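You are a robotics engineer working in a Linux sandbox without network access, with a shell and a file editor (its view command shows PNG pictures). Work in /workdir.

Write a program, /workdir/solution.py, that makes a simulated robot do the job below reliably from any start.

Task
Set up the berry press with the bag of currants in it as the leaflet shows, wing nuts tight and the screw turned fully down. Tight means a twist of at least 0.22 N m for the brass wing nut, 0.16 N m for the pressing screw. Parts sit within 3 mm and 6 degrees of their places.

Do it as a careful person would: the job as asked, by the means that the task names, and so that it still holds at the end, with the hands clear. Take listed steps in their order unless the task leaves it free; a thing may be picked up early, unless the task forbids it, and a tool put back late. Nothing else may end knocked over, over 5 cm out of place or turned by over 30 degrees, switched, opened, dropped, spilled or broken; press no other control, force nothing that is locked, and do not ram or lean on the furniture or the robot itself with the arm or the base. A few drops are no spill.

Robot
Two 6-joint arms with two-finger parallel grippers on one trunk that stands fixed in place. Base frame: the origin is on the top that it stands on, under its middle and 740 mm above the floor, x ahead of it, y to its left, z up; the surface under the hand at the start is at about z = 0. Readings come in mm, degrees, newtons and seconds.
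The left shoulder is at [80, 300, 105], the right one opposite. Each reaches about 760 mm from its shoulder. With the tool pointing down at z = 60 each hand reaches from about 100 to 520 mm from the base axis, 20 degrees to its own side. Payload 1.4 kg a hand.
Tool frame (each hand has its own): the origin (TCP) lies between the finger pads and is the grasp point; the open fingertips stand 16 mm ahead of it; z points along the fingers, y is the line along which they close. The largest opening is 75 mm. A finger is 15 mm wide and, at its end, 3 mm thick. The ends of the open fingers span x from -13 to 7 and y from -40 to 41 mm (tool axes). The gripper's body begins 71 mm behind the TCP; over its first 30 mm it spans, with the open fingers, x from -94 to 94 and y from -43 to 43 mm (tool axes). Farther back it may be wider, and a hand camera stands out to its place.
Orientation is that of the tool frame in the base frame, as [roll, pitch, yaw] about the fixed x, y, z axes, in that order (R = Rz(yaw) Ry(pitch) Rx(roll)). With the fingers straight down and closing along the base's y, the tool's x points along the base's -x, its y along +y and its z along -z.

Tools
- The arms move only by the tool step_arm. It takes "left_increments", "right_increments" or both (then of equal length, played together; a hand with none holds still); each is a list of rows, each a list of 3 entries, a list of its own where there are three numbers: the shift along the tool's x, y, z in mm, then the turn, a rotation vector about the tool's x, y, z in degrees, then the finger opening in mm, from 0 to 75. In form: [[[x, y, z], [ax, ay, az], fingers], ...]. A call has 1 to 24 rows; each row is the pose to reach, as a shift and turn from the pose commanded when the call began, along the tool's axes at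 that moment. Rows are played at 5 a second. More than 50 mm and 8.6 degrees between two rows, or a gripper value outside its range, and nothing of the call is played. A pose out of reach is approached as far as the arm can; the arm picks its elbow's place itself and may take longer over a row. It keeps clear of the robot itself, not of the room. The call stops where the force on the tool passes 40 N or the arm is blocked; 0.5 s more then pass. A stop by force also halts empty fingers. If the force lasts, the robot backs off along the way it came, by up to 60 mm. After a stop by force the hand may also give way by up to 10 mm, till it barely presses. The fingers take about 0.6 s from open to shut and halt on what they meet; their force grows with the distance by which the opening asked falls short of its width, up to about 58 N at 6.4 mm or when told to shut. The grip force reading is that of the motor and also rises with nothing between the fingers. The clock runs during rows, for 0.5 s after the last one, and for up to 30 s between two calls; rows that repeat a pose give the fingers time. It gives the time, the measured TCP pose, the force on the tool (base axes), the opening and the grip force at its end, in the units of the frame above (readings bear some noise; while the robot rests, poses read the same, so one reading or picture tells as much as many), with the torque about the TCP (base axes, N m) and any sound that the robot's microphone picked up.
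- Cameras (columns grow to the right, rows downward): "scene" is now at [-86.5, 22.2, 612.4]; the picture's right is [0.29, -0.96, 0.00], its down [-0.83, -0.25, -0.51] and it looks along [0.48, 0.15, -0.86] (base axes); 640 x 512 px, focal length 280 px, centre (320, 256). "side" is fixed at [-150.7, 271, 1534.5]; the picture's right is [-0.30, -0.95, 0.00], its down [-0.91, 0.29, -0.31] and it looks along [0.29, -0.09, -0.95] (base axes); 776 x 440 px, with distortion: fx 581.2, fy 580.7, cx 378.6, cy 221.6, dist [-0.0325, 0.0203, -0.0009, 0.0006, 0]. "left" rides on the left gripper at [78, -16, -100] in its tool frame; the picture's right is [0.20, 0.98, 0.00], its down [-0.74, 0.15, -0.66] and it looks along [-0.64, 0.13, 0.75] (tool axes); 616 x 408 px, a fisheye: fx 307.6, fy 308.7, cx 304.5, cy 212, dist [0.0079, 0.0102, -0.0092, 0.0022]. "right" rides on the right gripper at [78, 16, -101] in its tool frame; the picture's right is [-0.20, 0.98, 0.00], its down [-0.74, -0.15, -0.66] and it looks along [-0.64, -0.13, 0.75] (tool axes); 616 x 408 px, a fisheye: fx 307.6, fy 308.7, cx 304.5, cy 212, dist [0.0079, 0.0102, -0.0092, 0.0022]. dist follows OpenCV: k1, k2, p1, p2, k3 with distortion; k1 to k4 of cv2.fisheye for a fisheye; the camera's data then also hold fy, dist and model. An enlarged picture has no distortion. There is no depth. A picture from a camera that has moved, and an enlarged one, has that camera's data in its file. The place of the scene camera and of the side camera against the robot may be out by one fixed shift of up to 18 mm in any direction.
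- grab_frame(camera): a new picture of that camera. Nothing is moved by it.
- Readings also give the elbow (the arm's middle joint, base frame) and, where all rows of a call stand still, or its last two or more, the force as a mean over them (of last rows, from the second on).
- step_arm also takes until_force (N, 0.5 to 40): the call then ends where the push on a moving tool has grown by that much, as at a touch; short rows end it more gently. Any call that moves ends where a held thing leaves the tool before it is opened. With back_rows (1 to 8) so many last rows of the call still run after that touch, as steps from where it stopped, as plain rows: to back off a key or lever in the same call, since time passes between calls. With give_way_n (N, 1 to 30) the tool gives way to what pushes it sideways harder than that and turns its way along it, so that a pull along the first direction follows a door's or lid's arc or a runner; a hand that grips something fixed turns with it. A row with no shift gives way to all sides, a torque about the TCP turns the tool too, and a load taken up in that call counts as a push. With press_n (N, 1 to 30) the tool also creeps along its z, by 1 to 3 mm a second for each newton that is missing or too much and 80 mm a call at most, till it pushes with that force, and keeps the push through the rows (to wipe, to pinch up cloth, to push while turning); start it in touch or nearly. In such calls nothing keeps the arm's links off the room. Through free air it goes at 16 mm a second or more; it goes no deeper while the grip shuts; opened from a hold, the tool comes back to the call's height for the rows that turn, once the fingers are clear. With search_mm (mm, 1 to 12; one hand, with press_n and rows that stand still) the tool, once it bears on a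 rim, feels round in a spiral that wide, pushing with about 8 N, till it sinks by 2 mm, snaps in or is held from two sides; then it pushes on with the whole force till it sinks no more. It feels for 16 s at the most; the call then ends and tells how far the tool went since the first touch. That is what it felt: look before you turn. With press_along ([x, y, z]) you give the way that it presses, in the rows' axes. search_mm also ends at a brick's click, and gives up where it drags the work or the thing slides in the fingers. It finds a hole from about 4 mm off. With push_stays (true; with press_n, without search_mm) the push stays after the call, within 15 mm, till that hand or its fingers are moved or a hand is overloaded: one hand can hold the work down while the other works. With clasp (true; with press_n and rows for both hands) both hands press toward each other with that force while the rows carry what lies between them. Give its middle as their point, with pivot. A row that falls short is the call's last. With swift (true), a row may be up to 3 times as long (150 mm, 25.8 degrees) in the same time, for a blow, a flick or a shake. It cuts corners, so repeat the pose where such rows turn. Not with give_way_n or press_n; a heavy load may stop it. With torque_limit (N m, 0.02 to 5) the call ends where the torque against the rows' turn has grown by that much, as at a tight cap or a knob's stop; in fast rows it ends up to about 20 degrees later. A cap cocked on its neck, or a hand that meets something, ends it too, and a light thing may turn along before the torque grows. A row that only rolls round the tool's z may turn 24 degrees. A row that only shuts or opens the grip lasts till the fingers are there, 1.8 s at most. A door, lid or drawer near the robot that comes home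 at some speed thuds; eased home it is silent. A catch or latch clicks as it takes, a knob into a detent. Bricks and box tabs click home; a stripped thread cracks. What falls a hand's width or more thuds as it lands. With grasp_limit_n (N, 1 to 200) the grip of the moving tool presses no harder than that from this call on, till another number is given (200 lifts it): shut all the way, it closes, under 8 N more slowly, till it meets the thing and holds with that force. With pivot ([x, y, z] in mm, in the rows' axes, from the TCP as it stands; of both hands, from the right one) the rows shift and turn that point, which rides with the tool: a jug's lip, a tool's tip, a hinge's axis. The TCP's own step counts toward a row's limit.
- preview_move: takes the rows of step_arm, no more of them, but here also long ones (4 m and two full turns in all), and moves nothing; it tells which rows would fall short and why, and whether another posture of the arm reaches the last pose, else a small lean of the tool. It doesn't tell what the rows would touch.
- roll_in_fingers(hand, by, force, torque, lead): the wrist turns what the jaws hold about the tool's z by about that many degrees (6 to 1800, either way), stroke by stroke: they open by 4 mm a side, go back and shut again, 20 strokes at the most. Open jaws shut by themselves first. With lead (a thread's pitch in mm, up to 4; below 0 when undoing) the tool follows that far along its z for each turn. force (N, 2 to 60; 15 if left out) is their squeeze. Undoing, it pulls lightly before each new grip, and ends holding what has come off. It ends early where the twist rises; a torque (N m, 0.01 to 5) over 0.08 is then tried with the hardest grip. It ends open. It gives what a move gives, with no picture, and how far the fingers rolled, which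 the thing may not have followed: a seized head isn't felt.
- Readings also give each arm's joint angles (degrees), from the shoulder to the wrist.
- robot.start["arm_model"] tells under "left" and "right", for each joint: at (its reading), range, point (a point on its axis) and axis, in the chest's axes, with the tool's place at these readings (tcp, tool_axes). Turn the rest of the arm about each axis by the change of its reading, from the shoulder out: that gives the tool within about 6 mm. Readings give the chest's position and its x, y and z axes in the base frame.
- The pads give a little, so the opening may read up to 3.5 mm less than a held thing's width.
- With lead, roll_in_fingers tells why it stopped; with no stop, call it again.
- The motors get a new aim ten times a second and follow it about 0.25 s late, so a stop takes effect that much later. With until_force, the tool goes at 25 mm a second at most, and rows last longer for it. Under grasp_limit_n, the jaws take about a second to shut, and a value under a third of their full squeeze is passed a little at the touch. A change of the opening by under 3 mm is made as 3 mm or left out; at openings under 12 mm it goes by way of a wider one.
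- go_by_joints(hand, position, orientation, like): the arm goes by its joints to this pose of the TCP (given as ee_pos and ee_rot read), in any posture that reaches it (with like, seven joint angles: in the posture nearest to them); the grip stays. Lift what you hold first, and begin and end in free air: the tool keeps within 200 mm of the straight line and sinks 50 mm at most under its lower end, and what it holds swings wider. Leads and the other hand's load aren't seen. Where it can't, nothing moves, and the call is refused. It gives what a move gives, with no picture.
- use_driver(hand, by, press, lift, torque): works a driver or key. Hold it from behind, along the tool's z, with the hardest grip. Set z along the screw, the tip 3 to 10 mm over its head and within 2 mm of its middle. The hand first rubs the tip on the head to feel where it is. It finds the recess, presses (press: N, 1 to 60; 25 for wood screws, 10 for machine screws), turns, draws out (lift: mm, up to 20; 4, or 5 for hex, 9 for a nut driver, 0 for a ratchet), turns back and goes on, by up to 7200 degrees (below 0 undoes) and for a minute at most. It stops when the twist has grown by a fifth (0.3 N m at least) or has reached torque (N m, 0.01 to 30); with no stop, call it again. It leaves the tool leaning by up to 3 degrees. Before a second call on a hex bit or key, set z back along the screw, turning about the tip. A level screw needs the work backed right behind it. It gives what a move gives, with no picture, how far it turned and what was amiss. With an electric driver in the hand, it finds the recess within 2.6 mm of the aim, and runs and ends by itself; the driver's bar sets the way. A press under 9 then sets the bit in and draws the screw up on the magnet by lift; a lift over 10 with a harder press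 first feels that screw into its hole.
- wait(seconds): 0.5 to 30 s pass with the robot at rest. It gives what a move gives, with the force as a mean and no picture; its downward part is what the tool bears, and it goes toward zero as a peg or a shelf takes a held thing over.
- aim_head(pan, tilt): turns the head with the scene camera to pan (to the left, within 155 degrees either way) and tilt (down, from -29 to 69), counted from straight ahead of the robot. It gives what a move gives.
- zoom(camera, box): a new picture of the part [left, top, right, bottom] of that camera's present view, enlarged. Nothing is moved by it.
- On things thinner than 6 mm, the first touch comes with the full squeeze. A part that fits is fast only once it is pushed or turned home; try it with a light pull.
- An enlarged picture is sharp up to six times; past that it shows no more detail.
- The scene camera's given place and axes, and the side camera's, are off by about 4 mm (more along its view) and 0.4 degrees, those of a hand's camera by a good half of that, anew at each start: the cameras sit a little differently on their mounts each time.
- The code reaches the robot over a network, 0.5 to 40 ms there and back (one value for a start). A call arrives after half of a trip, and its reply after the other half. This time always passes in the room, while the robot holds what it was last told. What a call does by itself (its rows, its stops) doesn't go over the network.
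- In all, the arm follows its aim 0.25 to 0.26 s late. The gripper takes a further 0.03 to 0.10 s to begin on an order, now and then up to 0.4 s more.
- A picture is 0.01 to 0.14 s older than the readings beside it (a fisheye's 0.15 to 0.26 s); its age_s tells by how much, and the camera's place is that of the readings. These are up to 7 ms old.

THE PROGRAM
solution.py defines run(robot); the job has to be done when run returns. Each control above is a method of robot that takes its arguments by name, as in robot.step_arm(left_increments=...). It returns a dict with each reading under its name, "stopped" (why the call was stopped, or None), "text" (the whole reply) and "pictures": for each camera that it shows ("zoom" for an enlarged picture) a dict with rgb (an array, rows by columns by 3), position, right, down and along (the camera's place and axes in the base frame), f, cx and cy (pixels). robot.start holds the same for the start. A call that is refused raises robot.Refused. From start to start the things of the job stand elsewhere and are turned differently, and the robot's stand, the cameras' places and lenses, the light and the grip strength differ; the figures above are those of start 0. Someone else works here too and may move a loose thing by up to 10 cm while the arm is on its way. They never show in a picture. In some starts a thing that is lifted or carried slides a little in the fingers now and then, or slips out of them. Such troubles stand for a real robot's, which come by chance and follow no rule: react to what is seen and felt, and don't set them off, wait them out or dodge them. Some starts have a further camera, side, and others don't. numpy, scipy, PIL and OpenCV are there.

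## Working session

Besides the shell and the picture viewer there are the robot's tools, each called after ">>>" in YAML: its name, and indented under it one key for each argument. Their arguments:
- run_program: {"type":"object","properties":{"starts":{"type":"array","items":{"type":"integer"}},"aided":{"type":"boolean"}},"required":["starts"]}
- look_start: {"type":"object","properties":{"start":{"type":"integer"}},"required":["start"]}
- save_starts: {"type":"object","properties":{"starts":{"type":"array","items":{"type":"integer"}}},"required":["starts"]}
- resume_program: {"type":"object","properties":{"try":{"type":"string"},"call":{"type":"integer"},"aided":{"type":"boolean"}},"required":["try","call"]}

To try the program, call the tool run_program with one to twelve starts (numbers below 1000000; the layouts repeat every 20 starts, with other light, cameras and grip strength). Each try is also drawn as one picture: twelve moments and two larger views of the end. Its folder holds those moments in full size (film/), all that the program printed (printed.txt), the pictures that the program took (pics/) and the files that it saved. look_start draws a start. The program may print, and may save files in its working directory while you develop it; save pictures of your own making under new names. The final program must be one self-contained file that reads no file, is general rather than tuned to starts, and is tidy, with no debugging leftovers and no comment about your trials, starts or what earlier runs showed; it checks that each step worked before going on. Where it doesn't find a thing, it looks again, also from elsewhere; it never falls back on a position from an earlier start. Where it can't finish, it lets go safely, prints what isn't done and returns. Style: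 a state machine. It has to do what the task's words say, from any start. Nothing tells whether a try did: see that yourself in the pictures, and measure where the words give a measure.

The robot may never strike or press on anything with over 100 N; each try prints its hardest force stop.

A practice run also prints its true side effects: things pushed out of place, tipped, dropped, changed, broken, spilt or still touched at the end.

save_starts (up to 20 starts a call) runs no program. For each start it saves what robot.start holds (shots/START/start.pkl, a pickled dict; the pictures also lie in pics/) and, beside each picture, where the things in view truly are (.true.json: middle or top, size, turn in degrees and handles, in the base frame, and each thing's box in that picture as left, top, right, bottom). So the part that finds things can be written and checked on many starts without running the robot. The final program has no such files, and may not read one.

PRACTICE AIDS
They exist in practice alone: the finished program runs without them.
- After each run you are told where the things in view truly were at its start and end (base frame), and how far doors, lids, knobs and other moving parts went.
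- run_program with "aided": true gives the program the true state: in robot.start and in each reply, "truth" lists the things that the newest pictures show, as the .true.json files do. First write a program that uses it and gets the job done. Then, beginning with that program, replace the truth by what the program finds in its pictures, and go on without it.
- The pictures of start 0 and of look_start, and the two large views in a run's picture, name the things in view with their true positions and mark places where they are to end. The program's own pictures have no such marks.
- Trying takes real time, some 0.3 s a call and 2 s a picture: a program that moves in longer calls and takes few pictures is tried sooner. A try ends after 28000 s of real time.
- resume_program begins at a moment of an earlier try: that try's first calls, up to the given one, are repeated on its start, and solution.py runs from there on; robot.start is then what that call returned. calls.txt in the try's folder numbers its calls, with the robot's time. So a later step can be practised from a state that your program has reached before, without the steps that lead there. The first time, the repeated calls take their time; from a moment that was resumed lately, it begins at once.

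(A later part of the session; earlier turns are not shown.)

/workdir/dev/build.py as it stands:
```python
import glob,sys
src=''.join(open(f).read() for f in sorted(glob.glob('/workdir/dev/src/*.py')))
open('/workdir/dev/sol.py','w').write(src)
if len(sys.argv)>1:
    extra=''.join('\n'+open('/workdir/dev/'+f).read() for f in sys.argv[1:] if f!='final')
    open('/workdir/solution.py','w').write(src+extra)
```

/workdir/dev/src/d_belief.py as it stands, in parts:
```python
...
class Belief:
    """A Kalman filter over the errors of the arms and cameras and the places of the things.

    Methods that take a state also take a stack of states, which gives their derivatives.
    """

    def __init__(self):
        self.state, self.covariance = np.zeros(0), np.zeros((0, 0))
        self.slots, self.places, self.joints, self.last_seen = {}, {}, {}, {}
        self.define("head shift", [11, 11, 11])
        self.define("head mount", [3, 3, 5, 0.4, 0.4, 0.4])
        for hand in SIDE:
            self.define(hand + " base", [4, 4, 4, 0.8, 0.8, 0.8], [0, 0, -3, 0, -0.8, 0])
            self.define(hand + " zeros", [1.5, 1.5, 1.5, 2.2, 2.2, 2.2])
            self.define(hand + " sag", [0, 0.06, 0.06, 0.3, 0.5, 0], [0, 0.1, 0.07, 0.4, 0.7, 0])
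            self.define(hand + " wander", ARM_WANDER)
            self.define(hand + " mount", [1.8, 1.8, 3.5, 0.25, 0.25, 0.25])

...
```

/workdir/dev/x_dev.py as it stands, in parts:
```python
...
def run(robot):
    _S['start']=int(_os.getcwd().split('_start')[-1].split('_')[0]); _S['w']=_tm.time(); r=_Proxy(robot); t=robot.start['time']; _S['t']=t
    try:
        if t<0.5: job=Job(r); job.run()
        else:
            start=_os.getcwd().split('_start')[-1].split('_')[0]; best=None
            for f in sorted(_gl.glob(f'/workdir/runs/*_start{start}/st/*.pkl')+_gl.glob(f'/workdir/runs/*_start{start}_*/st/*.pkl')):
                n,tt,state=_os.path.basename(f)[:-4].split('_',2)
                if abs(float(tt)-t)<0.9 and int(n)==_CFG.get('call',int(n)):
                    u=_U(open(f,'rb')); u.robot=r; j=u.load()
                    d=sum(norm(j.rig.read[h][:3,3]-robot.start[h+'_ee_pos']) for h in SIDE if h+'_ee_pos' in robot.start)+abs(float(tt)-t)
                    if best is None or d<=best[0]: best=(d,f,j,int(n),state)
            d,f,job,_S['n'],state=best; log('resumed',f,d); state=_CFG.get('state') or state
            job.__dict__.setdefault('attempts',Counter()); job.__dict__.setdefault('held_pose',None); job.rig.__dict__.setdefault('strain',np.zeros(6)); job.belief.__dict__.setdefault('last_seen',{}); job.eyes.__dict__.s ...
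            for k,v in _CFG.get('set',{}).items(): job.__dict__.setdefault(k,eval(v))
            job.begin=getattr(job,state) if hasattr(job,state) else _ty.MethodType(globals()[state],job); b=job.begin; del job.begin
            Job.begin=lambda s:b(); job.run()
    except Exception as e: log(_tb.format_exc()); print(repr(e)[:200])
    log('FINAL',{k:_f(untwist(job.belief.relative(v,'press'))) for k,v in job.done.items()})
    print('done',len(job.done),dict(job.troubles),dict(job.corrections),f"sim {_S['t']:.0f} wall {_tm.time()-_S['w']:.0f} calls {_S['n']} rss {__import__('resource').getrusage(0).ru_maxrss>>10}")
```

```bash
cd /workdir/dev; cat src/i_job.py
```

```text
# ---------------------------------------------------------------------------------- the job

SLIP = np.array([1.5, 0.2, 1.5, 0.5, 3, 0.5])
SETTLING = np.array([1.5, 1.5, 2, 1, 1, 1])
PLACE_SHIFT, PLACE_TURN, LUG_MISS = 2.4, 4.5, 1.7
STRAY, HINDRANCE, MOST_SWIVEL, LEAST_JOINT_ROOM = 6, 16, 16, 4
NUT_TWIST, SCREW_TWIST = 0.36, 0.3
MOST_ATTEMPTS, MOST_TROUBLES, MOST_CORRECTIONS = 45, 14, 2
WRISTS = ((0, 0), (40, 70), (-40, 70), (-40, -70), (40, -70))
SET_DOWN = (Stop(25),)
CORRECTION = (Stop(1), Stop(0.8, 0.9, guided=False, rubs=True))


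class Job:
    """The state machine. Each state is a method that returns the next one."""

    def __init__(self, robot):
        self.belief = Belief()
        self.rig = Rig(robot, self.belief)
        self.eyes = Eyes(self.rig)
        self.done = {}
        self.attempts, self.troubles, self.corrections = Counter(), Counter(), Counter()
        self.name = self.move = self.way = self.hand = self.turning = self.origin = None
        self.held_gap = self.held_pose = None
        self.banned = []

    @property
    def step(self):
        return next((step for step in STEPS if step.title not in self.done), None)

    @property
    def kind(self):
        return self.name.split()[0]

    @property
    def title(self):
        return self.step.title if self.step else "end"

    def run(self):
        state = self.begin
        while state:
            if state in (self.plan, self.hunt):
                self.attempts[self.title] += 1
                if self.attempts[self.title] > MOST_ATTEMPTS:
                    state = self.give_up
            try:
                state = state()
            except (Trouble, self.rig.robot.Refused, np.linalg.LinAlgError) as trouble:
                state = self.react(state, trouble)

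    def react(self, state, trouble):
        print(f"{self.title}: {trouble}")
        self.troubles[self.title] += 1
        if state == self.finish:
            return self.report
        if state == self.give_up or self.step is None:
            return self.finish
        if self.troubles[self.title] > MOST_TROUBLES:
            return self.give_up
        return self.recover if "press" in self.belief.places else self.survey

    # ---- finding things

    def begin(self):
        for hand in SIDE:
            self.rig.travel(hand, [self.belief.joints[hand] - (0, 30, 0, 0, 0, 0), park_joints(hand)], [ROW_SHIFT] * 2)
        return self.survey

    def survey(self):
        self.eyes.survey()
        if "press" not in self.belief.places or not self.eyes.glance("press"):
            raise Trouble("the press is not to be seen")
        return self.calibrate

    def calibrate(self):
        """Learn each arm's errors by looking at the press in different postures."""
        for hand, wrist in itertools.product(SIDE, WRISTS):
            if picture := self.look_from(hand, self.belief.middle("press"), 270, wrist):
                self.eyes.measure(picture, "press")
        return self.sweep

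    def lookouts(self):
        """Where each hand looks for missing things, and from how far: behind the press, then all over its side."""
        press = self.belief.pose("press")[:3, 3] * (1, 1, 0)
        for hand in reversed(SIDE):
            yield hand, press + np.multiply(BEHIND_PRESS, (1, SIDE[hand], 0)), 250
            yield from ((hand, np.array([x, y * SIDE[hand], 0]), 330) for x, y in SWEEP)

    def sweep(self):
        """Make sure with the hands' cameras of what the head has seen poorly, and look for what it has not found."""
        for name in sorted(self.eyes.doubtful & self.belief.places.keys()):
            self.confirm(name, False)
        for hand, point, distance in self.lookouts():
            if self.belief.missing and (picture := self.look_from(hand, point, distance)):
                self.eyes.take_stock(picture, point)
                self.eyes.identify_missing([self.eyes.top_view(picture, point, 170)])
        return self.plan

    def hunt(self):
        """The part is not where it was thought to be. It may have fallen into its place, or gone with the holder."""
        if self.belief.places[self.name].parent == "holder":
            self.name = "holder"
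        over_seat = norm((inv(self.step.seat) @ self.belief.relative(self.name, "press"))[:2, 3]) < 40
        self.belief.forget(self.name)
        if over_seat and self.name == "screw":
            points = apply(self.anchor() @ self.step.seats[:12:2], kind_of(self.name).shape.cloud(3))
            self.belief.may_stand[self.name] = points.reshape(-1, 3)
        return self.audit if over_seat and self.seek_seated() else self.search

    def search(self):
        """Look for the missing part: on its thread, round where it was last seen, then farther and farther off."""
        wrist = WRISTS[1 + self.attempts[self.title] % 4]
        if self.step.travel and self.name != "holder" and self.troubles[self.title] and self.seek_seated(wrist):
            return self.audit
        centre = self.belief.last_seen.get(self.name, self.belief.middle("press")) * (1, 1, 0)
        near, far = hands_near(centre)
        lookouts = [(near, centre, 330), ("scene", centre), (near, centre, 330, WRISTS[1]),
                    (near, centre, 330, WRISTS[3]), (far, centre, 330)]
        lookouts += sorted([*self.lookouts(), *(("scene", np.array([x, y, 0])) for x, y in TILES)],
                           key=lambda lookout: norm(lookout[1] - centre))
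        for camera, point, *stance in lookouts:
            if camera == "scene":
                self.park()
            picture = self.look_from(camera, point, *stance) if stance else self.rig.close_up(point + (0, 0, 20), 250)
            if picture:
                self.eyes.take_stock(picture, point)
                if self.name in self.belief.places or self.eyes.discover(self.name, picture, point):
                    self.eyes.identify_missing([self.eyes.top_view(picture, point, 180)])
                    if self.confirm(self.name, self.belief.places[self.name].parent == "table" and self.name in PARTS):
                        return self.audit
        self.belief.last_seen[self.name] = centre
        raise Trouble(f"the {self.kind} is not to be seen")

    def confirm(self, name, fallen, retry=True):
        """Look closely, from two sides, at a thing that seems to be found. Says if it is there; else forgets it.

        It may lie otherwise than it seemed from afar, so it is then sought once more in the last close picture.
        """
        doubt, seen = LEANING if fallen else on_top(2, 3) * (self.belief.places[name].parent == "table"), []
        hands, wrists = hands_near(self.belief.middle(name)), (WRISTS[2], WRISTS[4], WRISTS[0])
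        for distance, hand, wrist in itertools.product((250, 190, 330), hands, wrists):
            if sum(seen) == 2 or len(seen) == 3:
                break
            if picture := self.look_from(hand, self.belief.middle(name), distance, wrist):
                self.eyes.follow(picture, name, None, doubt / 3 if any(seen) else doubt)
                self.eyes.mistaken(picture, name, fallen)
                there = self.eyes.credit(picture, name, self.eyes.match(picture, name)[0]) > GOOD_MATCH
                if there or self.eyes.in_view(picture, name) > 0.45:
                    seen.append(there)
        stable = Surroundings(self.belief, name).support(self.belief.pose(name), 8)
        if stable and sum(seen) >= np.clip(len(seen), 1, 2):
            return True
        self.belief.forget(name)
        found = retry and picture and self.eyes.discover(name, picture, self.belief.last_seen[name] * (1, 1, 0))
        return found and self.confirm(name, name in PARTS, False)

    def audit(self):
        """The part is found. See if it is in its place, and if the basket has kept its own."""
        if self.nearly_seated(self.name) and not self.step.travel:
            self.done[self.title] = self.name
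        titles = [title for title, name in self.done.items() if name.startswith(("half", "pin"))]
        picture = titles and self.overlook(self.belief.middle("press"))
        for title in sorted(titles, key=self.done.get):
            self.eyes.mistaken(picture, self.done[title])
            if not self.watch(picture, self.done[title]) and "front pin" not in self.done:
                self.name = self.done.pop(title)
                return self.hunt
        return self.plan

    def look_from(self, hand, point, distance, wrist=WRISTS[0]):
        """A picture of a point from above, between a hand's open fingers. None if the hand can't get there."""
        joints = viewpoint(self.belief, hand, point, distance, wrist)
        if joints is None:
            return None
        self.take_hand(hand)
        self.rig.go(hand, joints, above_all=True)
        if self.rig.asked_gap[hand] < WIDE_OPEN:
            self.rig.grip(hand, WIDE_OPEN)
        return self.rig.picture(hand)

    def overlook(self, point, wrist=WRISTS[0]):
        """A picture from above of a point of the press."""
        point = (*point[:2], max(point[2] + 20, 120))
        pictures = (self.look_from(hand, point, 230, wrist) for hand in (self.hand, other_hand(self.hand)))
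        return next(filter(None, pictures), None) or self.rig.picture(self.hand)

    def seek_seated(self, wrist=WRISTS[0]):
        """Look from above for the part in its place. Says if it is there."""
        picture = self.overlook((self.anchor() @ self.step.seat)[:3, 3], wrist)
        self.eyes.measure(picture, "press")
        yaws = np.arange(0, 180, 30) if kind_of(self.name).period == 180 else [0]
        heights = np.arange(PIN_SHAFT // 4 * 4 * (self.kind == "pin"), -self.step.travel - 2, -4)
        offsets = list((shift(z=heights)[:, None] @ turn(Z, yaws)).reshape(-1, 4, 4))
        if self.kind in ("bag", "disc"):
            offsets += [kind_of(self.name).lying(turn(Z, way) @ turn(X, tilt) @ turn(Z, -way))
                        for way in range(0, 360, 45) for tilt in (9, 18, 27)]
        return self.find_seated(picture, np.array(offsets), FAIR_MATCH)

    def take_hand(self, hand):
        """Work with this hand from now on, the other being out of the way."""
        self.rig.park(other_hand(hand))
        self.hand = hand

    def park(self):
        for hand in SIDE:
            self.rig.park(hand)

    # ---- choosing a move

    def misfit(self, title):
        """The motion, in the press's axes, from a step's nearest seat to where its part is."""
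        seats = next(step.seats for step in STEPS if step.title == title)
        pose = self.belief.relative(self.done[title], "press")
        return pose @ inv(seats[abs(wrap(yaw_of(seats) - yaw_of(pose))).argmin()])

    def anchor(self, guided=True):
        """The axes in which the present step's seat is given: the press's, moved along with the guides."""
        pivot = shift(*self.step.seat[:3, 3])
        errors = [untwist(inv(pivot) @ self.misfit(guide) @ pivot) for guide in self.step.guides if guided]
        error = twist(np.mean(errors or [np.zeros(6)], 0) * self.step.shares)
        return self.belief.pose("press") @ pivot @ error @ inv(pivot)

    def target(self, stop):
        """The pose of the part at a stop of its way."""
        base = self.anchor(stop.guided or self.step.title == "right half") if self.move.final else HERE
        return base @ stop.offset @ self.move.seat

    def nearly_seated(self, name):
        """Whether a part is so near the present step's seat that it only has to be set right."""
        step, pose = self.step, inv(self.step.seat) @ self.belief.relative(name, "press")
        return (name.startswith(step.kind) and -step.travel - 6 < pose[2, 3] < step.way[1].up
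                and norm(pose[:2, 3]) < (30 if step.kind == "half" else 9)
                and tilt_of(pose) < (2.5 if step.kind in ("grid", "half") else 15)
                and (step.kind != "half" or abs(yaw_of(pose)) < 45))

    def plan(self):
        self.review()
        step = self.step
        if step is None:
            return self.finish
        names = [name for name in PARTS if name.startswith(step.kind) and name not in self.done.values()]
        known = [name for name in names if name in self.belief.places]
        if not known:
            self.name = "holder" if "holder" in self.belief.missing else names[0]
            return self.search
        seated = [name for name in known if self.nearly_seated(name)]
        if seated and step.travel:
            self.name = seated[0]
            return self.prepare_nut if step.kind == "nut" else self.prepare_screw
        self.way = CORRECTION if seated else step.way
        seats = self.anchor() @ step.seats
        if seated:
            turned = abs(wrap(yaw_of(seats) - yaw_of(self.belief.pose(seated[0]))))
            seats = seats[turned <= max(turned.min(), 20)]
        offsets = self.anchor() @ np.array([stop.offset for stop in self.way]) @ inv(self.anchor())
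        for slack in (0,) if seated else (0, 4, 8)[:3 - self.troubles[step.title] % 3]:
            moves = {name: plan_move(self.belief, name, offsets @ seats[:, None], bool(seated), self.banned, slack)
                     for name in seated or known}
            if any(moves.values()):
                break
        else:
            if seated and self.corrections[step.title]:
                self.done[step.title] = seated[0]
                return self.plan
            self.name = known[self.attempts[step.title] % len(known)]
            return self.shove
        self.name = min(filter(moves.get, moves), key=lambda name: moves[name].cost)
        self.move = moves[self.name]
        if self.move.final:
            self.move.seat = inv(self.way[-1].offset) @ inv(self.anchor()) @ self.move.seat
        else:
            self.way = SET_DOWN
        place = self.belief.places[self.name]
        place.remainder = place.remainder @ self.move.symmetry
        self.take_hand(self.move.hand)
        return self.approach

    def shove(self):
        """No hand can take the part as it lies. Push it to where there is more room."""
        loose = self.belief.places[self.name].parent == "table"
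        found = loose and plan_shove(self.belief, self.name, self.attempts[self.title])
        if not found:
            raise Trouble(f"no hand can take the {self.kind} to its place")
        hand, tools = found
        self.take_hand(hand)
        self.rig.asked_gap[hand] = 0
        self.rig.go(hand, self.belief.joints_for(hand, tools[0]))
        if self.look_at_pick(1):
            self.rig.glide(hand, tools[2], 40)
            self.rig.line(hand, self.rig.readings_for(hand, tools[3:]), 25, until_force=HINDRANCE)
            pushed = (self.belief.pose(hand) - tools[2])[:3, 3] * (1, 1, 0)
            self.rig.line(hand, shift(*-12 * pushed / (norm(pushed) + 1)) @ shift(z=[0, 45]) @ self.rig.read[hand], 40)
            self.belief.put(self.name, "table", shift(*pushed) @ self.belief.pose(self.name), LEANING)
        return self.hunt
< truncated lines 297-445 >
...(self):
        if self.way is not CORRECTION and self.lug_gap() > 2 * LUG_MISS:
            return self.set_aside
        self.held_gap, self.held_pose, trail = self.rig.gap[self.hand], self.belief.relative(self.name, self.hand), []
        for stop in self.way[1:]:
            trail.append(self.rig.read[self.hand])
            if not (self.steer(stop) if stop.tolerance else self.push(stop)):
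                self.rig.line(self.hand, [self.rig.read[self.hand], *trail[::-1]], 40)
                raise Trouble(f"the {self.kind} does not go into its place")
        return self.release

    def release(self):
        hand, grasp = self.hand, self.move.grasp
        self.rig.relax(hand)
        self.rig.grip(hand, grasp.opening)
        self.belief.hand_on(self.name, "press" if self.move.final else "table", self.move.seat, ON_TOP, SETTLING)
        self.rig.glide(hand, back_off(self.belief.pose(hand), HOVER, grasp.rise))
        if self.move.final:
            return self.check
        usual = abs(tilt_of(self.move.seat) - tilt_of(kind_of(self.name).rests[0])) < 5
        return self.plan if usual and self.look_at_pick() else self.hunt

    # ---- checking

    def astray(self, step, name):
        """How far a part is from its place, as a share of what is put up with. On a thread it can only be too high."""
        kind = kind_of(name)
        pose = inv(step.seat) @ self.belief.relative(name, "press")
        if step.travel:
            return (pose[2, 3] + step.travel) / PLACE_SHIFT
        turned = wrap(yaw_of(pose), kind.period) if kind.period else 0
        middle = kind.shape.centre * (1 if step.kind == "half" else (0, 0, 1))
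        shifted = (apply(pose, [middle])[0] - middle) * (1, 1, 0.7)
        return max(norm(shifted) / PLACE_SHIFT, np.hypot(turned, tilt_of(pose)) / PLACE_TURN)

    def lugs(self):
        """For both halves, how far the lugs that still have to be pinned are from their places."""
        sides = (1,) if "front pin" in self.done else (1, -1)
        lugs = np.array([(side * LUG_SPACING, 0, HALF_SEAT + TOP_LUG) for side in sides])
        return np.array([apply(self.misfit(title), lugs) - lugs for title in BASKET])[..., :2]

    def lug_gap(self):
        return norm(np.subtract(*self.lugs())).max() if self.step and self.step.kind == "pin" else 0

    def review(self):
        """Take up again a step whose part is not quite in its place, while it can still be got at."""
        count = len(self.done)
        if any(step.title not in self.done for step in STEPS[:count]):
            return
        last = STEPS[count - 1]
        steps = [step for step in STEPS[:count]
                 if step is last or step.kind == "pin" or step.kind == "half" and last.title == "back pin"]
        faults = [step.title for step in steps if not step.travel and self.astray(step, self.done[step.title]) > 1]
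        if self.lug_gap() > LUG_MISS:
            faults = [BASKET[k] for k in np.argsort(-norm(self.lugs()).max(1))] + faults
        for title in faults:
            if self.corrections[title] < MOST_CORRECTIONS * (3 if self.lug_gap() > 2 * LUG_MISS else 1):
                self.corrections[title] += 1
                del self.done[title]
                return

    def inspect(self, picture):
        """Measure the press, the basket and the present part. Says if that was seen."""
        self.eyes.measure(picture, "press")
        for name in sorted(self.done.values()):
            if name.startswith(("half", "pin")):
                self.watch(picture, name)
        return self.eyes.follow(picture, self.name, None, (2, 2, 8, 3, 3, 3))

    def check(self):
        """See that the part has come to rest in its place, and that those before it have kept theirs."""
        seen = self.inspect(self.rig.picture(self.hand))
        if self.kind == "pin":
            seen = self.inspect(self.overlook(self.belief.middle("press"))) or seen
        if not seen:
            return self.hunt
        if not self.step.travel:
            self.done[self.title] = self.name
        return self.plan

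    # ---- turning the nuts

    def height_left(self):
        return self.belief.relative(self.name, "press")[2, 3] - self.step.seat[2, 3] + self.step.travel

    def turned(self, degrees, pitch, doubt):
        """Note that the threaded part has been turned clockwise."""
        place = self.belief.places[self.name]
        place.remainder = place.remainder @ shift(z=-pitch * degrees / 360) @ turn(Z, -degrees)
        self.belief.loosen(self.name, (0.03, 0.03, 0.05 + pitch / 20, 0.05, 0.05, doubt))

    def find_seated(self, picture, offsets, least=GOOD_MATCH):
        """Look for the part in its place, at these offsets from its seat. Says if it is there."""
        poses = inv(self.belief.pose("press")) @ self.anchor() @ self.step.seat @ offsets
        sigmas = (0.5, 0.5, 1.5, 0.8, 0.8) if self.step.travel else (2.5, 2.5, 2, 3, 3)
        turning = 12 if kind_of(self.name).period else 0
        return self.eyes.choose(picture, self.name, "press", poses, (*sigmas, turning), least)

    def look_at_thread(self, afresh=False):
        picture = self.rig.picture(self.hand)
        self.eyes.measure(picture, "press")
        if afresh or not self.eyes.follow(picture, self.name, None, (0.5, 0.5, 2, 0.5, 0.5, 25)):
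            pose = self.belief.relative(self.name, "press")
            yaws = yaw_of(pose) + np.arange(0, 180, 30)
            if not self.find_seated(picture, shift(z=self.height_left() - self.step.travel) @ turn(Z, yaws)):
                self.belief.put(self.name, "press", pose, SETTLING)
                raise Trouble(f"the {self.kind} is not to be seen on its thread")

    def around(self, bearings, up=0):
        """The readings for the turning tool at bearings about the threaded part."""
        centre = shift(*self.belief.pose(self.name)[:3, 3])
        return self.rig.readings_for(self.hand, self.turning.tools(centre @ shift(z=up), bearings))

    def bearing(self):
        return self.turning.bearing(self.belief.pose(self.name), self.belief.pose(self.hand))

    def resistance(self):
        """The torque about the threaded part's axis that the tool meets in turning clockwise."""
        lever = (self.belief.pose(self.hand)[:3, 3] - self.belief.pose(self.name)[:3, 3]) / 1000
        return self.rig.reply[self.hand + "_moment"][2] + np.cross(lever, self.rig.force(self.hand))[2]

    def enter(self, bearing, gap):
        """Bring the turning tool down beside the threaded part."""
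        self.take_hand(self.turning.hand)
        self.rig.grip(self.hand, gap, grasp_limit_n=10)
        self.rig.go(self.hand, solve(shoulder(self.hand), self.around(bearing, ENTRY_HEIGHT)))
        self.look_at_thread(afresh=True)
        self.rig.line(self.hand, self.around(bearing), 40)
        self.rig.settle(self.hand)
        self.look_at_thread()

    def leave(self):
        """Let go of the threaded part, and count it as done if it is down."""
        self.rig.nudge(self.hand, (0, 0, ENTRY_HEIGHT), 40)
        self.look_at_thread()
        if self.height_left() > 2.5:
            raise Trouble(f"the {self.kind} is stuck {self.height_left():.0f} mm above its seat")
        if self.kind == "screw":
            self.inspect(self.overlook(self.belief.middle("press")))
        self.done[self.title] = self.name
        return self.plan

    def prepare_nut(self):
        self.turning = plan_strokes(self.belief, self.name, self.height_left())
        self.enter(self.turning.entry, NUT_OPENING)
        return self.wind

    def swing(self, end, stride, sink=0, **options):
        start = self.bearing()
        shares = np.r_[np.linspace(0, 1, int(abs(end - start) / stride) + 2)[1:], 1]
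        return self.rig.play(self.hand, self.around(start + shares * (end - start), -sink * shares), **options)

    def wind(self):
        """One stroke: take the nut by its hub or across its wings, and swing round it."""
        hand, turning = self.hand, self.turning
        if len(turning.drags) > MOST_STROKES:
            raise Trouble("the nut turns without getting tight")
        bearings = np.arange(turning.first, turning.last, -2)
        skews = abs(wrap(bearings - yaw_of(self.belief.pose(self.name)), 180))
        start = bearings[np.argmax((skews < 18) | (skews > 82))]
        self.swing(start, 7.5)
        self.rig.settle(hand)
        self.rig.grip(hand, 0, grasp_limit_n=60)
        start, stride = self.bearing(), 2.5 if self.height_left() < 1.3 else 7.5
        stopped = self.swing(turning.last, stride, NUT_PITCH * (start - turning.last) / 360, torque_limit=0.2)
        tight = stopped and self.height_left() < 3 and self.tighten_nut()
        if not stopped:
            turning.drags.append(self.resistance())
        self.turned(start - self.bearing(), NUT_PITCH, 5)
        self.rig.grip(hand, NUT_OPENING)
        if tight:
            self.swing(turning.entry, 7.5)
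            return self.leave
        turning.drags += [0.1] * bool(stopped)
        self.look_at_thread()
        return self.wind

    def tighten_nut(self):
        """Twist on in small steps till the nut is tight. Says if it is."""
        needed = NUT_TWIST + self.turning.drag
        pivot = shift(*self.belief.pose(self.name)[:3, 3] - self.rig.offset(self.hand))
        for _ in range(14):
            if self.resistance() > needed or self.bearing() < self.turning.last - 3:
                break
            if self.rig.line(self.hand, pivot @ turn(Z, -1.5) @ inv(pivot) @ self.rig.aim[self.hand], 20):
                break
        tight = self.resistance() > needed
        self.rig.line(self.hand, self.rig.read[self.hand], 20)
        return tight

    # ---- turning the screw

    def bar(self):
        """The bearing of that end of the screw's bar which is pushed away from the robot."""
        return self.turning.entry + wrap(yaw_of(self.belief.pose(self.name)) - self.turning.entry, 180)

    def prepare_screw(self):
        self.turning = plan_stirring(self.belief, self.name, self.height_left())
        self.enter(self.bar() + 55, 0)
        return self.stir

    def follow_bar(self):
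        """Note how far the fingers have pushed the bar on."""
        ahead = wrap(yaw_of(self.belief.pose(self.name)) - self.bearing() + BAR_LEAD - 30, 180) + 30
        self.turned(max(ahead, 0), SCREW_PITCH, 4)

    def stir(self):
        """Push the screw's bar round with the shut fingers, till it holds them back."""
        turning, bearing = self.turning, self.bearing()
        for _ in range(3):
            if len(turning.drags) > MOST_STIRS:
                raise Trouble("the screw turns without getting tight")
            angles = np.linspace(0, 40 if self.height_left() < 2.5 else 60, 4)[1:]
            stopped = self.rig.play(self.hand, self.around(bearing - angles, -SCREW_PITCH * angles / 360))
            bearing -= angles[-1]
            self.follow_bar()
            if stopped or wrap(self.bearing() - bearing) > 28:
                return self.tighten_screw
            turning.drags.append(self.resistance())
        self.look_at_thread()
        return self.stir

    def tighten_screw(self):
        """Push the bar on, away from the robot, where the fingers can't ride up on it, till the screw is tight."""
        hand = self.hand
        self.rig.line(hand, self.around(self.bearing() + 25), 40)
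        self.look_at_thread()
        if abs(wrap(self.bar() + 45 - self.bearing())) > 90:
            self.rig.nudge(hand, (0, 0, ENTRY_HEIGHT), 40)
            self.enter(self.bar() + 45, 0)
        start, needed = self.bar(), SCREW_TWIST + self.turning.drag
        self.rig.line(hand, self.around(start + np.array([BAR_LEAD, 5])), 30)
        for _ in range(14):
            tangent = -turn(Z, self.bearing() - BAR_LEAD)[:3, 1]
            if self.resistance() > needed or wrap(start - self.bearing()) > 15 or self.rig.nudge(hand, 3.5 * tangent):
                break
        tight = self.resistance() > needed
        self.follow_bar()
        self.rig.line(hand, self.around(self.bearing() + 25), 40)
        if tight:
            return self.leave
        self.turning.drags += [self.turning.drag] * 5
        self.look_at_thread()
        return self.stir

    # ---- when something has gone wrong, and at the end

    def let_go(self):
        """Free the working hand of whatever it touches."""
        if self.hand and not self.rig.parked(self.hand):
            self.rig.relax(self.hand)
            self.rig.grip(self.hand, min(self.rig.gap[self.hand] + 20, WIDE_OPEN))
            self.rig.nudge(self.hand, (0, 0, 15))

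    def recover(self):
        hand = self.hand
        if hand and self.belief.held_by(hand):
            if not self.gripping():
                self.rig.pause(1)
                return self.hunt
            grasp = self.move.grasp
            if not self.look(SLIP):
                self.belief.put(self.name, hand, inv(grasp.tool), 2 * SLIP, inv(grasp.tool) @ grasp.frame)
                self.look(SLIP)
            if self.way is CORRECTION:
                return self.release
            self.rig.nudge(hand, (0, 0, 15))
            skew = norm(untwist(self.belief.relative(self.name, hand) @ grasp.tool)[3:])
            firm = self.move.final and grasp.rise and skew < 12 and abs(self.rig.gap[hand] - grasp.width) < 5
            return self.carry if firm and self.troubles[self.title] % 3 else self.set_aside
        self.let_go()
        if self.name in self.belief.places and self.name not in self.done.values():
            if self.move:
                self.banned.append((self.move.hand, self.move.grasp))
            self.park()
            if self.troubles[self.title] % 2 == 0 or not self.eyes.glance(self.name, on_top(3, 10)):
                return self.hunt
        return self.plan

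    def set_aside(self):
        """Put the held part down on the table, to take it afresh."""
        self.banned.append((self.hand, self.move.grasp))
        move = plan_rest(self.belief, self.name, self.hand, self.held_grasp(), self.origin)
        self.move, self.way = replace(move, grasp=self.move.grasp), SET_DOWN
        return self.carry

    def give_up(self):
        if self.hand and self.belief.held_by(self.hand) and self.gripping():
            self.set_aside()
            if self.carry() == self.set_down:
                self.set_down()
                self.release()
        return self.finish

    def finish(self):
        if self.hand and self.belief.held_by(self.hand):
            if self.gripping():
                self.lower()
            self.belief.forget(self.name)
        if self.step:
            self.let_go()
        self.park()
        return self.report

    def report(self):
        undone = [step.title for step in STEPS
                  if step.title not in self.done or self.astray(step, self.done[step.title]) > 3 / PLACE_SHIFT]
        print("Not done: " + ", ".join(undone) if undone else "The press is set up.")


def run(robot):
    Job(robot).run()
```

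```bash
cd /workdir/dev; diff -r src_bak17 src; sed -n 120,200p src/e_planner.py
```

```text
diff -r src_bak17/e_planner.py src/e_planner.py
153a154,156
>         for name, points in belief.may_stand.items():
>             if name not in without and (name in belief.missing or belief.places[name].parent == "table"):
>                 clouds.append(points)
diff -r src_bak17/g_eyes.py src/g_eyes.py
284c284,287
<         """Place a thing at that one of the poses on its parent which the picture bears out best. Says if any is."""
---
>         """Place a thing at that one of the poses on its parent which the picture bears out best. Says if any is.
> 
>         Steel mirrors the colours round it, so its edges alone will do where they are convincing.
>         """
290,291c293,296
<         self.belief.put(name, parent, max(poses, key=quality) if len(poses) > 1 else poses[0], sigmas)
<         if not self.measure(picture, name, least=least) or self.tints(picture, name)[0] < LEAST_TINT:
---
>         kind, (best, pose) = kind_of(name), max(zip(map(quality, poses), poses), key=lambda pair: pair[0])
>         self.belief.put(name, parent, pose, sigmas)
>         plain = kind.colour == "steel" and best > CONVINCING * kind.clarity
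>         if not self.measure(picture, name, least=least) or not plain and self.tints(picture, name)[0] < LEAST_TINT:
diff -r src_bak17/i_job.py src/i_job.py
106a107,109
>         if over_seat and self.name == "screw":
>             points = apply(self.anchor() @ self.step.seats[:12:2], kind_of(self.name).shape.cloud(3))
>             self.belief.may_stand[self.name] = points.reshape(-1, 3)
110c113,116
<         """Look for the missing part: from several sides where it was last seen, then farther and farther off."""
---
>         """Look for the missing part: on its thread, round where it was last seen, then farther and farther off."""
>         wrist = WRISTS[1 + self.attempts[self.title] % 4]
>         if self.step.travel and self.name != "holder" and self.troubles[self.title] and self.seek_seated(wrist):
>             return self.audit
177c183
<     def overlook(self, point):
---
>     def overlook(self, point, wrist=WRISTS[0]):
180,181c186,187
<         picture = self.look_from(self.hand, point, 230) or self.look_from(other_hand(self.hand), point, 230)
<         return picture or self.rig.picture(self.hand)
---
>         pictures = (self.look_from(hand, point, 230, wrist) for hand in (self.hand, other_hand(self.hand)))
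>         return next(filter(None, pictures), None) or self.rig.picture(self.hand)
183c189
<     def seek_seated(self):
---
>     def seek_seated(self, wrist=WRISTS[0]):
185c191
<         picture = self.overlook((self.anchor() @ self.step.seat)[:3, 3])
---
>         picture = self.overlook((self.anchor() @ self.step.seat)[:3, 3], wrist)
541c547,548
<             yaws = yaw_of(self.belief.relative(self.name, "press")) + np.arange(0, 180, 30)
---
>             pose = self.belief.relative(self.name, "press")
>             yaws = yaw_of(pose) + np.arange(0, 180, 30)
542a550
>                 self.belief.put(self.name, "press", pose, SETTLING)


GRASPS = {"grid": grid_grasps, "half": half_grasps, "pin": pin_grasps, "bag": bag_grasps, "disc": disc_grasps,
          "yoke": yoke_grasps, "nut": nut_grasps, "screw": screw_grasps}


@cache
def grasps_of(kind):
    """The grasps of a kind of thing in which the open fingers are clear of it, but for those that its symmetry adds."""
    surface = cKDTree(KINDS[kind].shape.cloud(2))

    def clear(grasp):
        balls = arm_balls("left", round(grasp.opening))[6]
        return (surface.query(apply(grasp.tool, balls[:, :3]))[0] > balls[:, 3] + 1).all()

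    return list(filter(clear, GRASPS[kind]()))


def symmetries(kind):
    return turn(Z, np.arange(0, 360, kind.period or 15))


class Room:
    """What one arm has to keep clear of: the things, the mast, the table, itself and the other arm, parked."""
    FAR = 25

    def __init__(self, belief, hand, without=(), above_all=False):
        self.belief, self.hand = belief, hand
        self.floor = TALLEST_PART if belief.missing and above_all else -2
        clouds = [MAST.cloud(8), TRUNK.cloud(8)]
        for name in belief.places:
            if name not in without and belief.places[name].parent not in SIDE:
                shape = kind_of(name).shape
                clouds.append(apply(belief.pose(name), shape.cloud(3 if shape.radius < 170 else 8)))
        for name, points in belief.may_stand.items():
            if name not in without and (name in belief.missing or belief.places[name].parent == "table"):
                clouds.append(points)
        other = other_hand(hand)
        centres, radii = balls_at(other, WIDE_OPEN, belief.frames(other, park_joints(other)))
        around = ball(1, HERE)[0][::4]
        clouds.append((centres[:, None] + radii[:, None, None] * around)[radii > 9].reshape(-1, 3))
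        self.tree = cKDTree(np.vstack(clouds), balanced_tree=False, compact_nodes=False)

    def clearance(self, joints, gap, load=None):
        """The room that is left at each row of joints, beyond a margin that grows from fingertip to elbow."""
        frames = self.belief.frames(self.hand, joints)
        centres, radii = balls_at(self.hand, gap, frames)
        radii = radii + np.minimum(0.25 * radii, 6)
        if load is not None:
            centres = np.concatenate([centres, apply(frames[-1], load)], 1)
            radii = np.r_[radii, np.full(len(load), 3)]
        room = centres[..., 2] - radii - self.floor
        room[:, :10] = self.FAR
        for group in (radii < 8, (radii >= 8) & (radii < 30), radii >= 30):
            distance = self.tree.query(centres[:, group], distance_upper_bound=radii[group].max() + self.FAR)[0]
            room[:, group] = np.minimum(room[:, group], distance - radii[group])
        column, wrist = slice(0, 8), slice(18, None, 2)
        own = norm(centres[:, column, None] - centres[:, None, wrist]) - radii[column, None] - radii[wrist]
        own[:, :3] -= 14
        return np.minimum(np.minimum(room[:, 3:].min(1, initial=self.FAR), own.min((1, 2))), self.FAR)

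    def along(self, legs, count, gap, load):
        """The least clearance on each leg, a pair of postures, tested so many times."""
        joints = np.linspace(legs[:, 0], legs[:, 1], count + 1, axis=1)[:, 1:]
        return self.clearance(joints.reshape(-1, 6), gap, load).reshape(len(legs), -1).min(1)

    def escape(self, joints, gap, load):
        """Waypoints that lead up out of a tight place."""
        random = np.random.default_rng(0)
        path, room = [joints], self.clearance(joints[None], gap, load)[0]
        while room < 1.5 * TRAVEL_CLEARANCE and len(path) < 9:
            tool = self.belief.frames(self.hand, path[-1])[-1]
            middle = shift(*(tool[:3, 3] if load is None else apply(tool, load).mean(0)))
            steps = random.normal(0, (8, 8, 5, 5, 5, 5), (90, 6)) * random.uniform(0, 1, (90, 1)) + (0, 0, 22, 0, 0, 0)
            ends = self.belief.joints_for(self.hand, middle @ twist(steps) @ inv(middle) @ tool)
            ends = ends[joint_room(ends) > min(joint_room(path[-1]), 4)]
            if not len(ends):
                break
            rooms = self.clearance(ends, gap, load)
            best = np.argsort(-rooms - 0.4 * np.minimum(joint_room(ends), 20) + 0.15 * norm(ends - path[-1]))[:20]
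            legs = np.stack([np.tile(path[-1], (len(best), 1)), ends[best]], 1)
```

```bash
cd /workdir/dev; python3 - <<'E'
p='src/d_belief.py'; s=open(p).read()
s=s.replace('''    Methods that take a state also take a stack of states, which gives their derivatives.
    """
''','''    Methods that take a state also take a stack of states, which gives their derivatives.
    For a thing that is lost from sight, may_stand holds the points where it may still be in the way.
    """
''')
s=s.replace("self.slots, self.places, self.joints, self.last_seen = {}, {}, {}, {}","self.slots, self.places, self.joints, self.last_seen, self.may_stand = {}, {}, {}, {}, {}")
open(p,'w').write(s)
p='x_dev.py'; s=open(p).read()
s=s.replace("job.belief.__dict__.setdefault('last_seen',{});","job.belief.__dict__.setdefault('last_seen',{}); job.belief.__dict__.setdefault('may_stand',{});")
open(p,'w').write(s)
E
./cf call=837; python3 build.py x_dev.py; ls ../runs | tail -8; ls ../runs/069_start163/st | tail -30; sed -n 275,300p src/g_eyes.py
```

```text
068_start159
068_start160
069_start156
069_start158
069_start161
069_start162
069_start163
069_start164
1058_1726.00_plan.pkl
1129_1912.00_audit.pkl
1131_1916.00_plan.pkl
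1136_1927.00_plan.pkl
1143_1946.30_audit.pkl
1145_1950.00_plan.pkl
1150_1961.50_plan.pkl
1153_1969.50_grasp.pkl
1162_1976.50_recover.pkl
1167_1988.10_hunt.pkl
1280_2260.90_audit.pkl
1282_2264.20_plan.pkl
1284_2268.40_grasp.pkl
1287_2271.40_recover.pkl
1292_2281.40_plan.pkl
1295_2288.70_grasp.pkl
1301_2293.20_fit.pkl
1305_2296.30_release.pkl
1307_2299.30_check.pkl
1311_2302.90_plan.pkl
1312_2305.50_recover.pkl
1317_2314.80_plan.pkl
1320_2323.80_grasp.pkl
1331_2331.30_recover.pkl
1336_2343.10_hunt.pkl
1426_2576.80_audit.pkl
1428_2578.10_plan.pkl
1433_2589.10_plan.pkl
1564_2917.80_audit.pkl
1566_2921.60_plan.pkl
            place = self.belief.places.get(name)
            if place and place.parent == "table" and norm(self.belief.middle(name) - point) < 250:
                seen = self.measure(picture, name, on_top(2, 2), SURE_MATCH)
                if not seen and self.tints(picture, name)[0] < LEAST_TINT / 2:
                    self.belief.forget(name)
                elif name == "holder":
                    self.look_into_holder(picture)

    def choose(self, picture, name, parent, poses, sigmas, least=SURE_MATCH):
        """Place a thing at that one of the poses on its parent which the picture bears out best. Says if any is.

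        Steel mirrors the colours round it, so its edges alone will do where they are convincing.
        """
        def quality(pose):
            self.belief.put(name, parent, pose, sigmas)
            found = self.match(picture, name)[0]
            return found.quality if found else 0

        kind, (best, pose) = kind_of(name), max(zip(map(quality, poses), poses), key=lambda pair: pair[0])
        self.belief.put(name, parent, pose, sigmas)
        plain = kind.colour == "steel" and best > CONVINCING * kind.clarity
        if not self.measure(picture, name, least=least) or not plain and self.tints(picture, name)[0] < LEAST_TINT:
            del self.belief.places[name]
        return name in self.belief.places

    def look_into_holder(self, picture):
```

```bash
cd /workdir/dev; sed -n 295,448p src/i_job.py
```

```text
            self.belief.put(self.name, "table", shift(*pushed) @ self.belief.pose(self.name), LEANING)
        return self.hunt

    # ---- picking up

    def grasping(self, distance=0):
        return back_off(self.belief.pose(self.name) @ self.move.grasp.tool, distance, self.move.grasp.rise)

    def look_at_pick(self, doubt=0, picture=None):
        """Measure the part that is about to be taken, and what it stands in. Says if it was seen."""
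        picture = picture or self.rig.picture(self.hand)
        parent = self.belief.places[self.name].parent
        if parent != "table":
            seen = self.eyes.measure(picture, parent, on_top(doubt, doubt) * (parent == "holder"))
            return self.eyes.measure(picture, self.name) or (seen and parent == "press")
        return self.eyes.follow(picture, self.name, on_top(doubt, doubt), LEANING)

    def approach(self):
        self.rig.asked_gap[self.hand] = self.move.grasp.opening
        self.rig.go(self.hand, self.belief.joints_for(self.hand, self.grasping(HOVER)))
        picture = self.rig.picture(self.hand)
        if not self.look_at_pick(3, picture):
            return self.hunt
        if self.eyes.mistaken(picture, self.name):
            raise Trouble(f"the {self.kind} is turned otherwise than it seemed")
        return self.grasp

    def grasp(self):
        hand, grasp = self.hand, self.move.grasp
        self.rig.glide(hand, self.grasping(18), 40)
        if not self.look_at_pick(0.5):
            return self.hunt
        for _ in range(4):
            self.rig.glide(hand, self.grasping(), 30)
            self.look_at_pick()
            miss = norm(self.grasping()[:3, 3] - self.belief.pose(hand)[:3, 3])
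            if miss < 1.5 or norm(self.rig.force(hand)) > HINDRANCE:
                break
        if miss > STRAY:
            raise Trouble(f"the {hand} hand does not get to the {self.kind}")
        gap = self.rig.grip(hand, 0, 3, grasp_limit_n=kind_of(self.name).squeeze)
        if not (self.gripping() if grasp.rough else grasp.width - 4.5 < gap < grasp.width + 3.5):
            raise Trouble(f"the fingers shut to {gap:.0f} mm, not on the {self.kind}")
        self.belief.hand_on(self.name, hand, inv(grasp.tool), (1, 0, 1, 0, 1, grasp.round), (0.5, 0.3, 0.5, 1, 1, 1),
                            inv(grasp.tool) @ grasp.frame)
        self.origin = self.belief.pose(hand)
        if self.way is CORRECTION:
            self.look(SLIP)
            return self.fit
        self.rig.nudge(hand, (0, 0, self.move.lift), 50)
        self.look(SLIP)
        return self.carry

    # ---- putting down

    def gripping(self):
        return self.rig.gap[self.hand] > min(self.move.grasp.width - 4, 5)

    def watch(self, picture, name):
        """Measure a part that has been put in its place. The basket is light, and a touch may swing it."""
        most = on_top(4, 4) if name.startswith(("half", "pin")) else on_top(1, 1)
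        return self.eyes.follow(picture, name, on_top(0.3, 0.2), most)

    def look(self, doubt):
        """Measure the held part in the fingers, and what it goes to."""
        if not self.gripping():
            raise Trouble(f"the {self.kind} has slipped out of the fingers")
        picture = self.rig.picture(self.hand)
        if self.move.final and norm(self.belief.relative(self.name, "press")[:2, 3]) < 130:
            self.eyes.measure(picture, "press")
            for guide in self.step.guides:
                self.watch(picture, self.done[guide])
        return self.eyes.follow(picture, self.name, doubt, 4 * SLIP)

    def placing(self, stop, deeper=0):
        return shift(z=-deeper) @ self.target(stop) @ self.belief.relative(self.hand, self.name)

    def miss(self, stop):
        """How far the foot of the part is from a stop: sideways, and its highest point upward."""
        kind = kind_of(self.name)
        foot = kind.shape.corners[kind.shape.corners[:, 2] < 1]
        misses = apply(self.belief.pose(self.name), foot) - apply(self.target(stop), foot)
        return norm(misses[:, :2]).max() if kind.period else norm(misses[:, :2].mean(0)), misses[:, 2].mean()

    def hindered(self):
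        """Whether the held part has run into something, which pushes on the tool, parts the fingers or swivels it."""
        swivel = tilt_of(inv(self.held_pose) @ self.belief.relative(self.name, self.hand))
        return (norm(self.rig.force(self.hand)) > HINDRANCE or self.rig.gap[self.hand] > self.held_gap + 1.5
                or swivel > MOST_SWIVEL)

    def steer(self, stop):
        """Bring the held part to a stop, looking and correcting. Says if it got there."""
        for attempt in range(10):
            self.rig.glide(self.hand, self.placing(stop), 30, stop.hop, stop.rubs)
            if not self.look(SLIP / 4):
                return False
            sideways, upward = self.miss(stop)
            if max(sideways, abs(upward) / 2) < stop.tolerance * (1 + 0.08 * attempt):
                return True
            if self.hindered() or attempt and sideways > 1.5 * STRAY:
                break
        return stop is self.way[-1] and sideways < STRAY and upward < 2.5

    def push(self, stop):
        """Lower the held part to a stop, along whatever guides it. Says if it got there."""
        for deeper in (0, 2.5, 5):
            if self.miss(stop)[1] > min(deeper, 2.5) - stop.beyond:
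                aim = self.rig.readings_for(self.hand, self.placing(stop, stop.beyond + deeper))
                self.rig.line(self.hand, aim, stop.speed, until_force=stop.force)
                self.look(SLIP / 3)
        if self.miss(stop)[1] > 2.5 and self.troubles[self.title] % 2:
            self.rig.feel(self.hand)
            self.look(SLIP)
        sideways, upward = self.miss(stop)
        return sideways < STRAY and upward <= 2.5

    def held_grasp(self):
        """The grasp as it has turned out."""
        grasp = self.move.grasp
        return replace(grasp, frame=self.belief.relative(self.hand, self.name) @ inv(grasp.tool) @ grasp.frame)

    def turn_seat(self):
        """Take that turn of the seat which best suits the arm as the part now lies in the fingers."""
        tracks = self.anchor() @ np.array([stop.offset for stop in self.way]) @ self.step.seats[:, None]
        costs = stances(self.belief, self.hand, tracks, [self.held_grasp()], Room(self.belief, self.hand))[:, 0]
        if np.isfinite(costs).any():
            self.move.seat = self.step.seats[costs.argmin()]

    def carry(self):
        postures = self.belief.joints_for(self.hand, np.array([self.placing(stop) for stop in self.way]))
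        if self.move.final and joint_room(postures).min() < LEAST_JOINT_ROOM:
            self.turn_seat()
        self.rig.go(self.hand, self.belief.joints_for(self.hand, self.placing(self.way[0])))
        seen = self.look(SLIP)
        if not self.move.final:
            return self.set_down
        if not seen:
            raise Trouble(f"the {self.kind} is not to be seen in the fingers")
        return self.fit

    def lower(self):
        """Lower the held part on to the table, or as near to it as the hand gets."""
        height = kind_of(self.name).bottom(self.belief.pose(self.name))
        self.rig.nudge(self.hand, (0, 0, -height), 25, until_force=HINDRANCE)

    def set_down(self):
        self.lower()
        self.look(SLIP / 3)
        return self.release

    def fit(self):
        if self.way is not CORRECTION and self.lug_gap() > 2 * LUG_MISS:
            return self.set_aside
        self.held_gap, self.held_pose, trail = self.rig.gap[self.hand], self.belief.relative(self.name, self.hand), []
```

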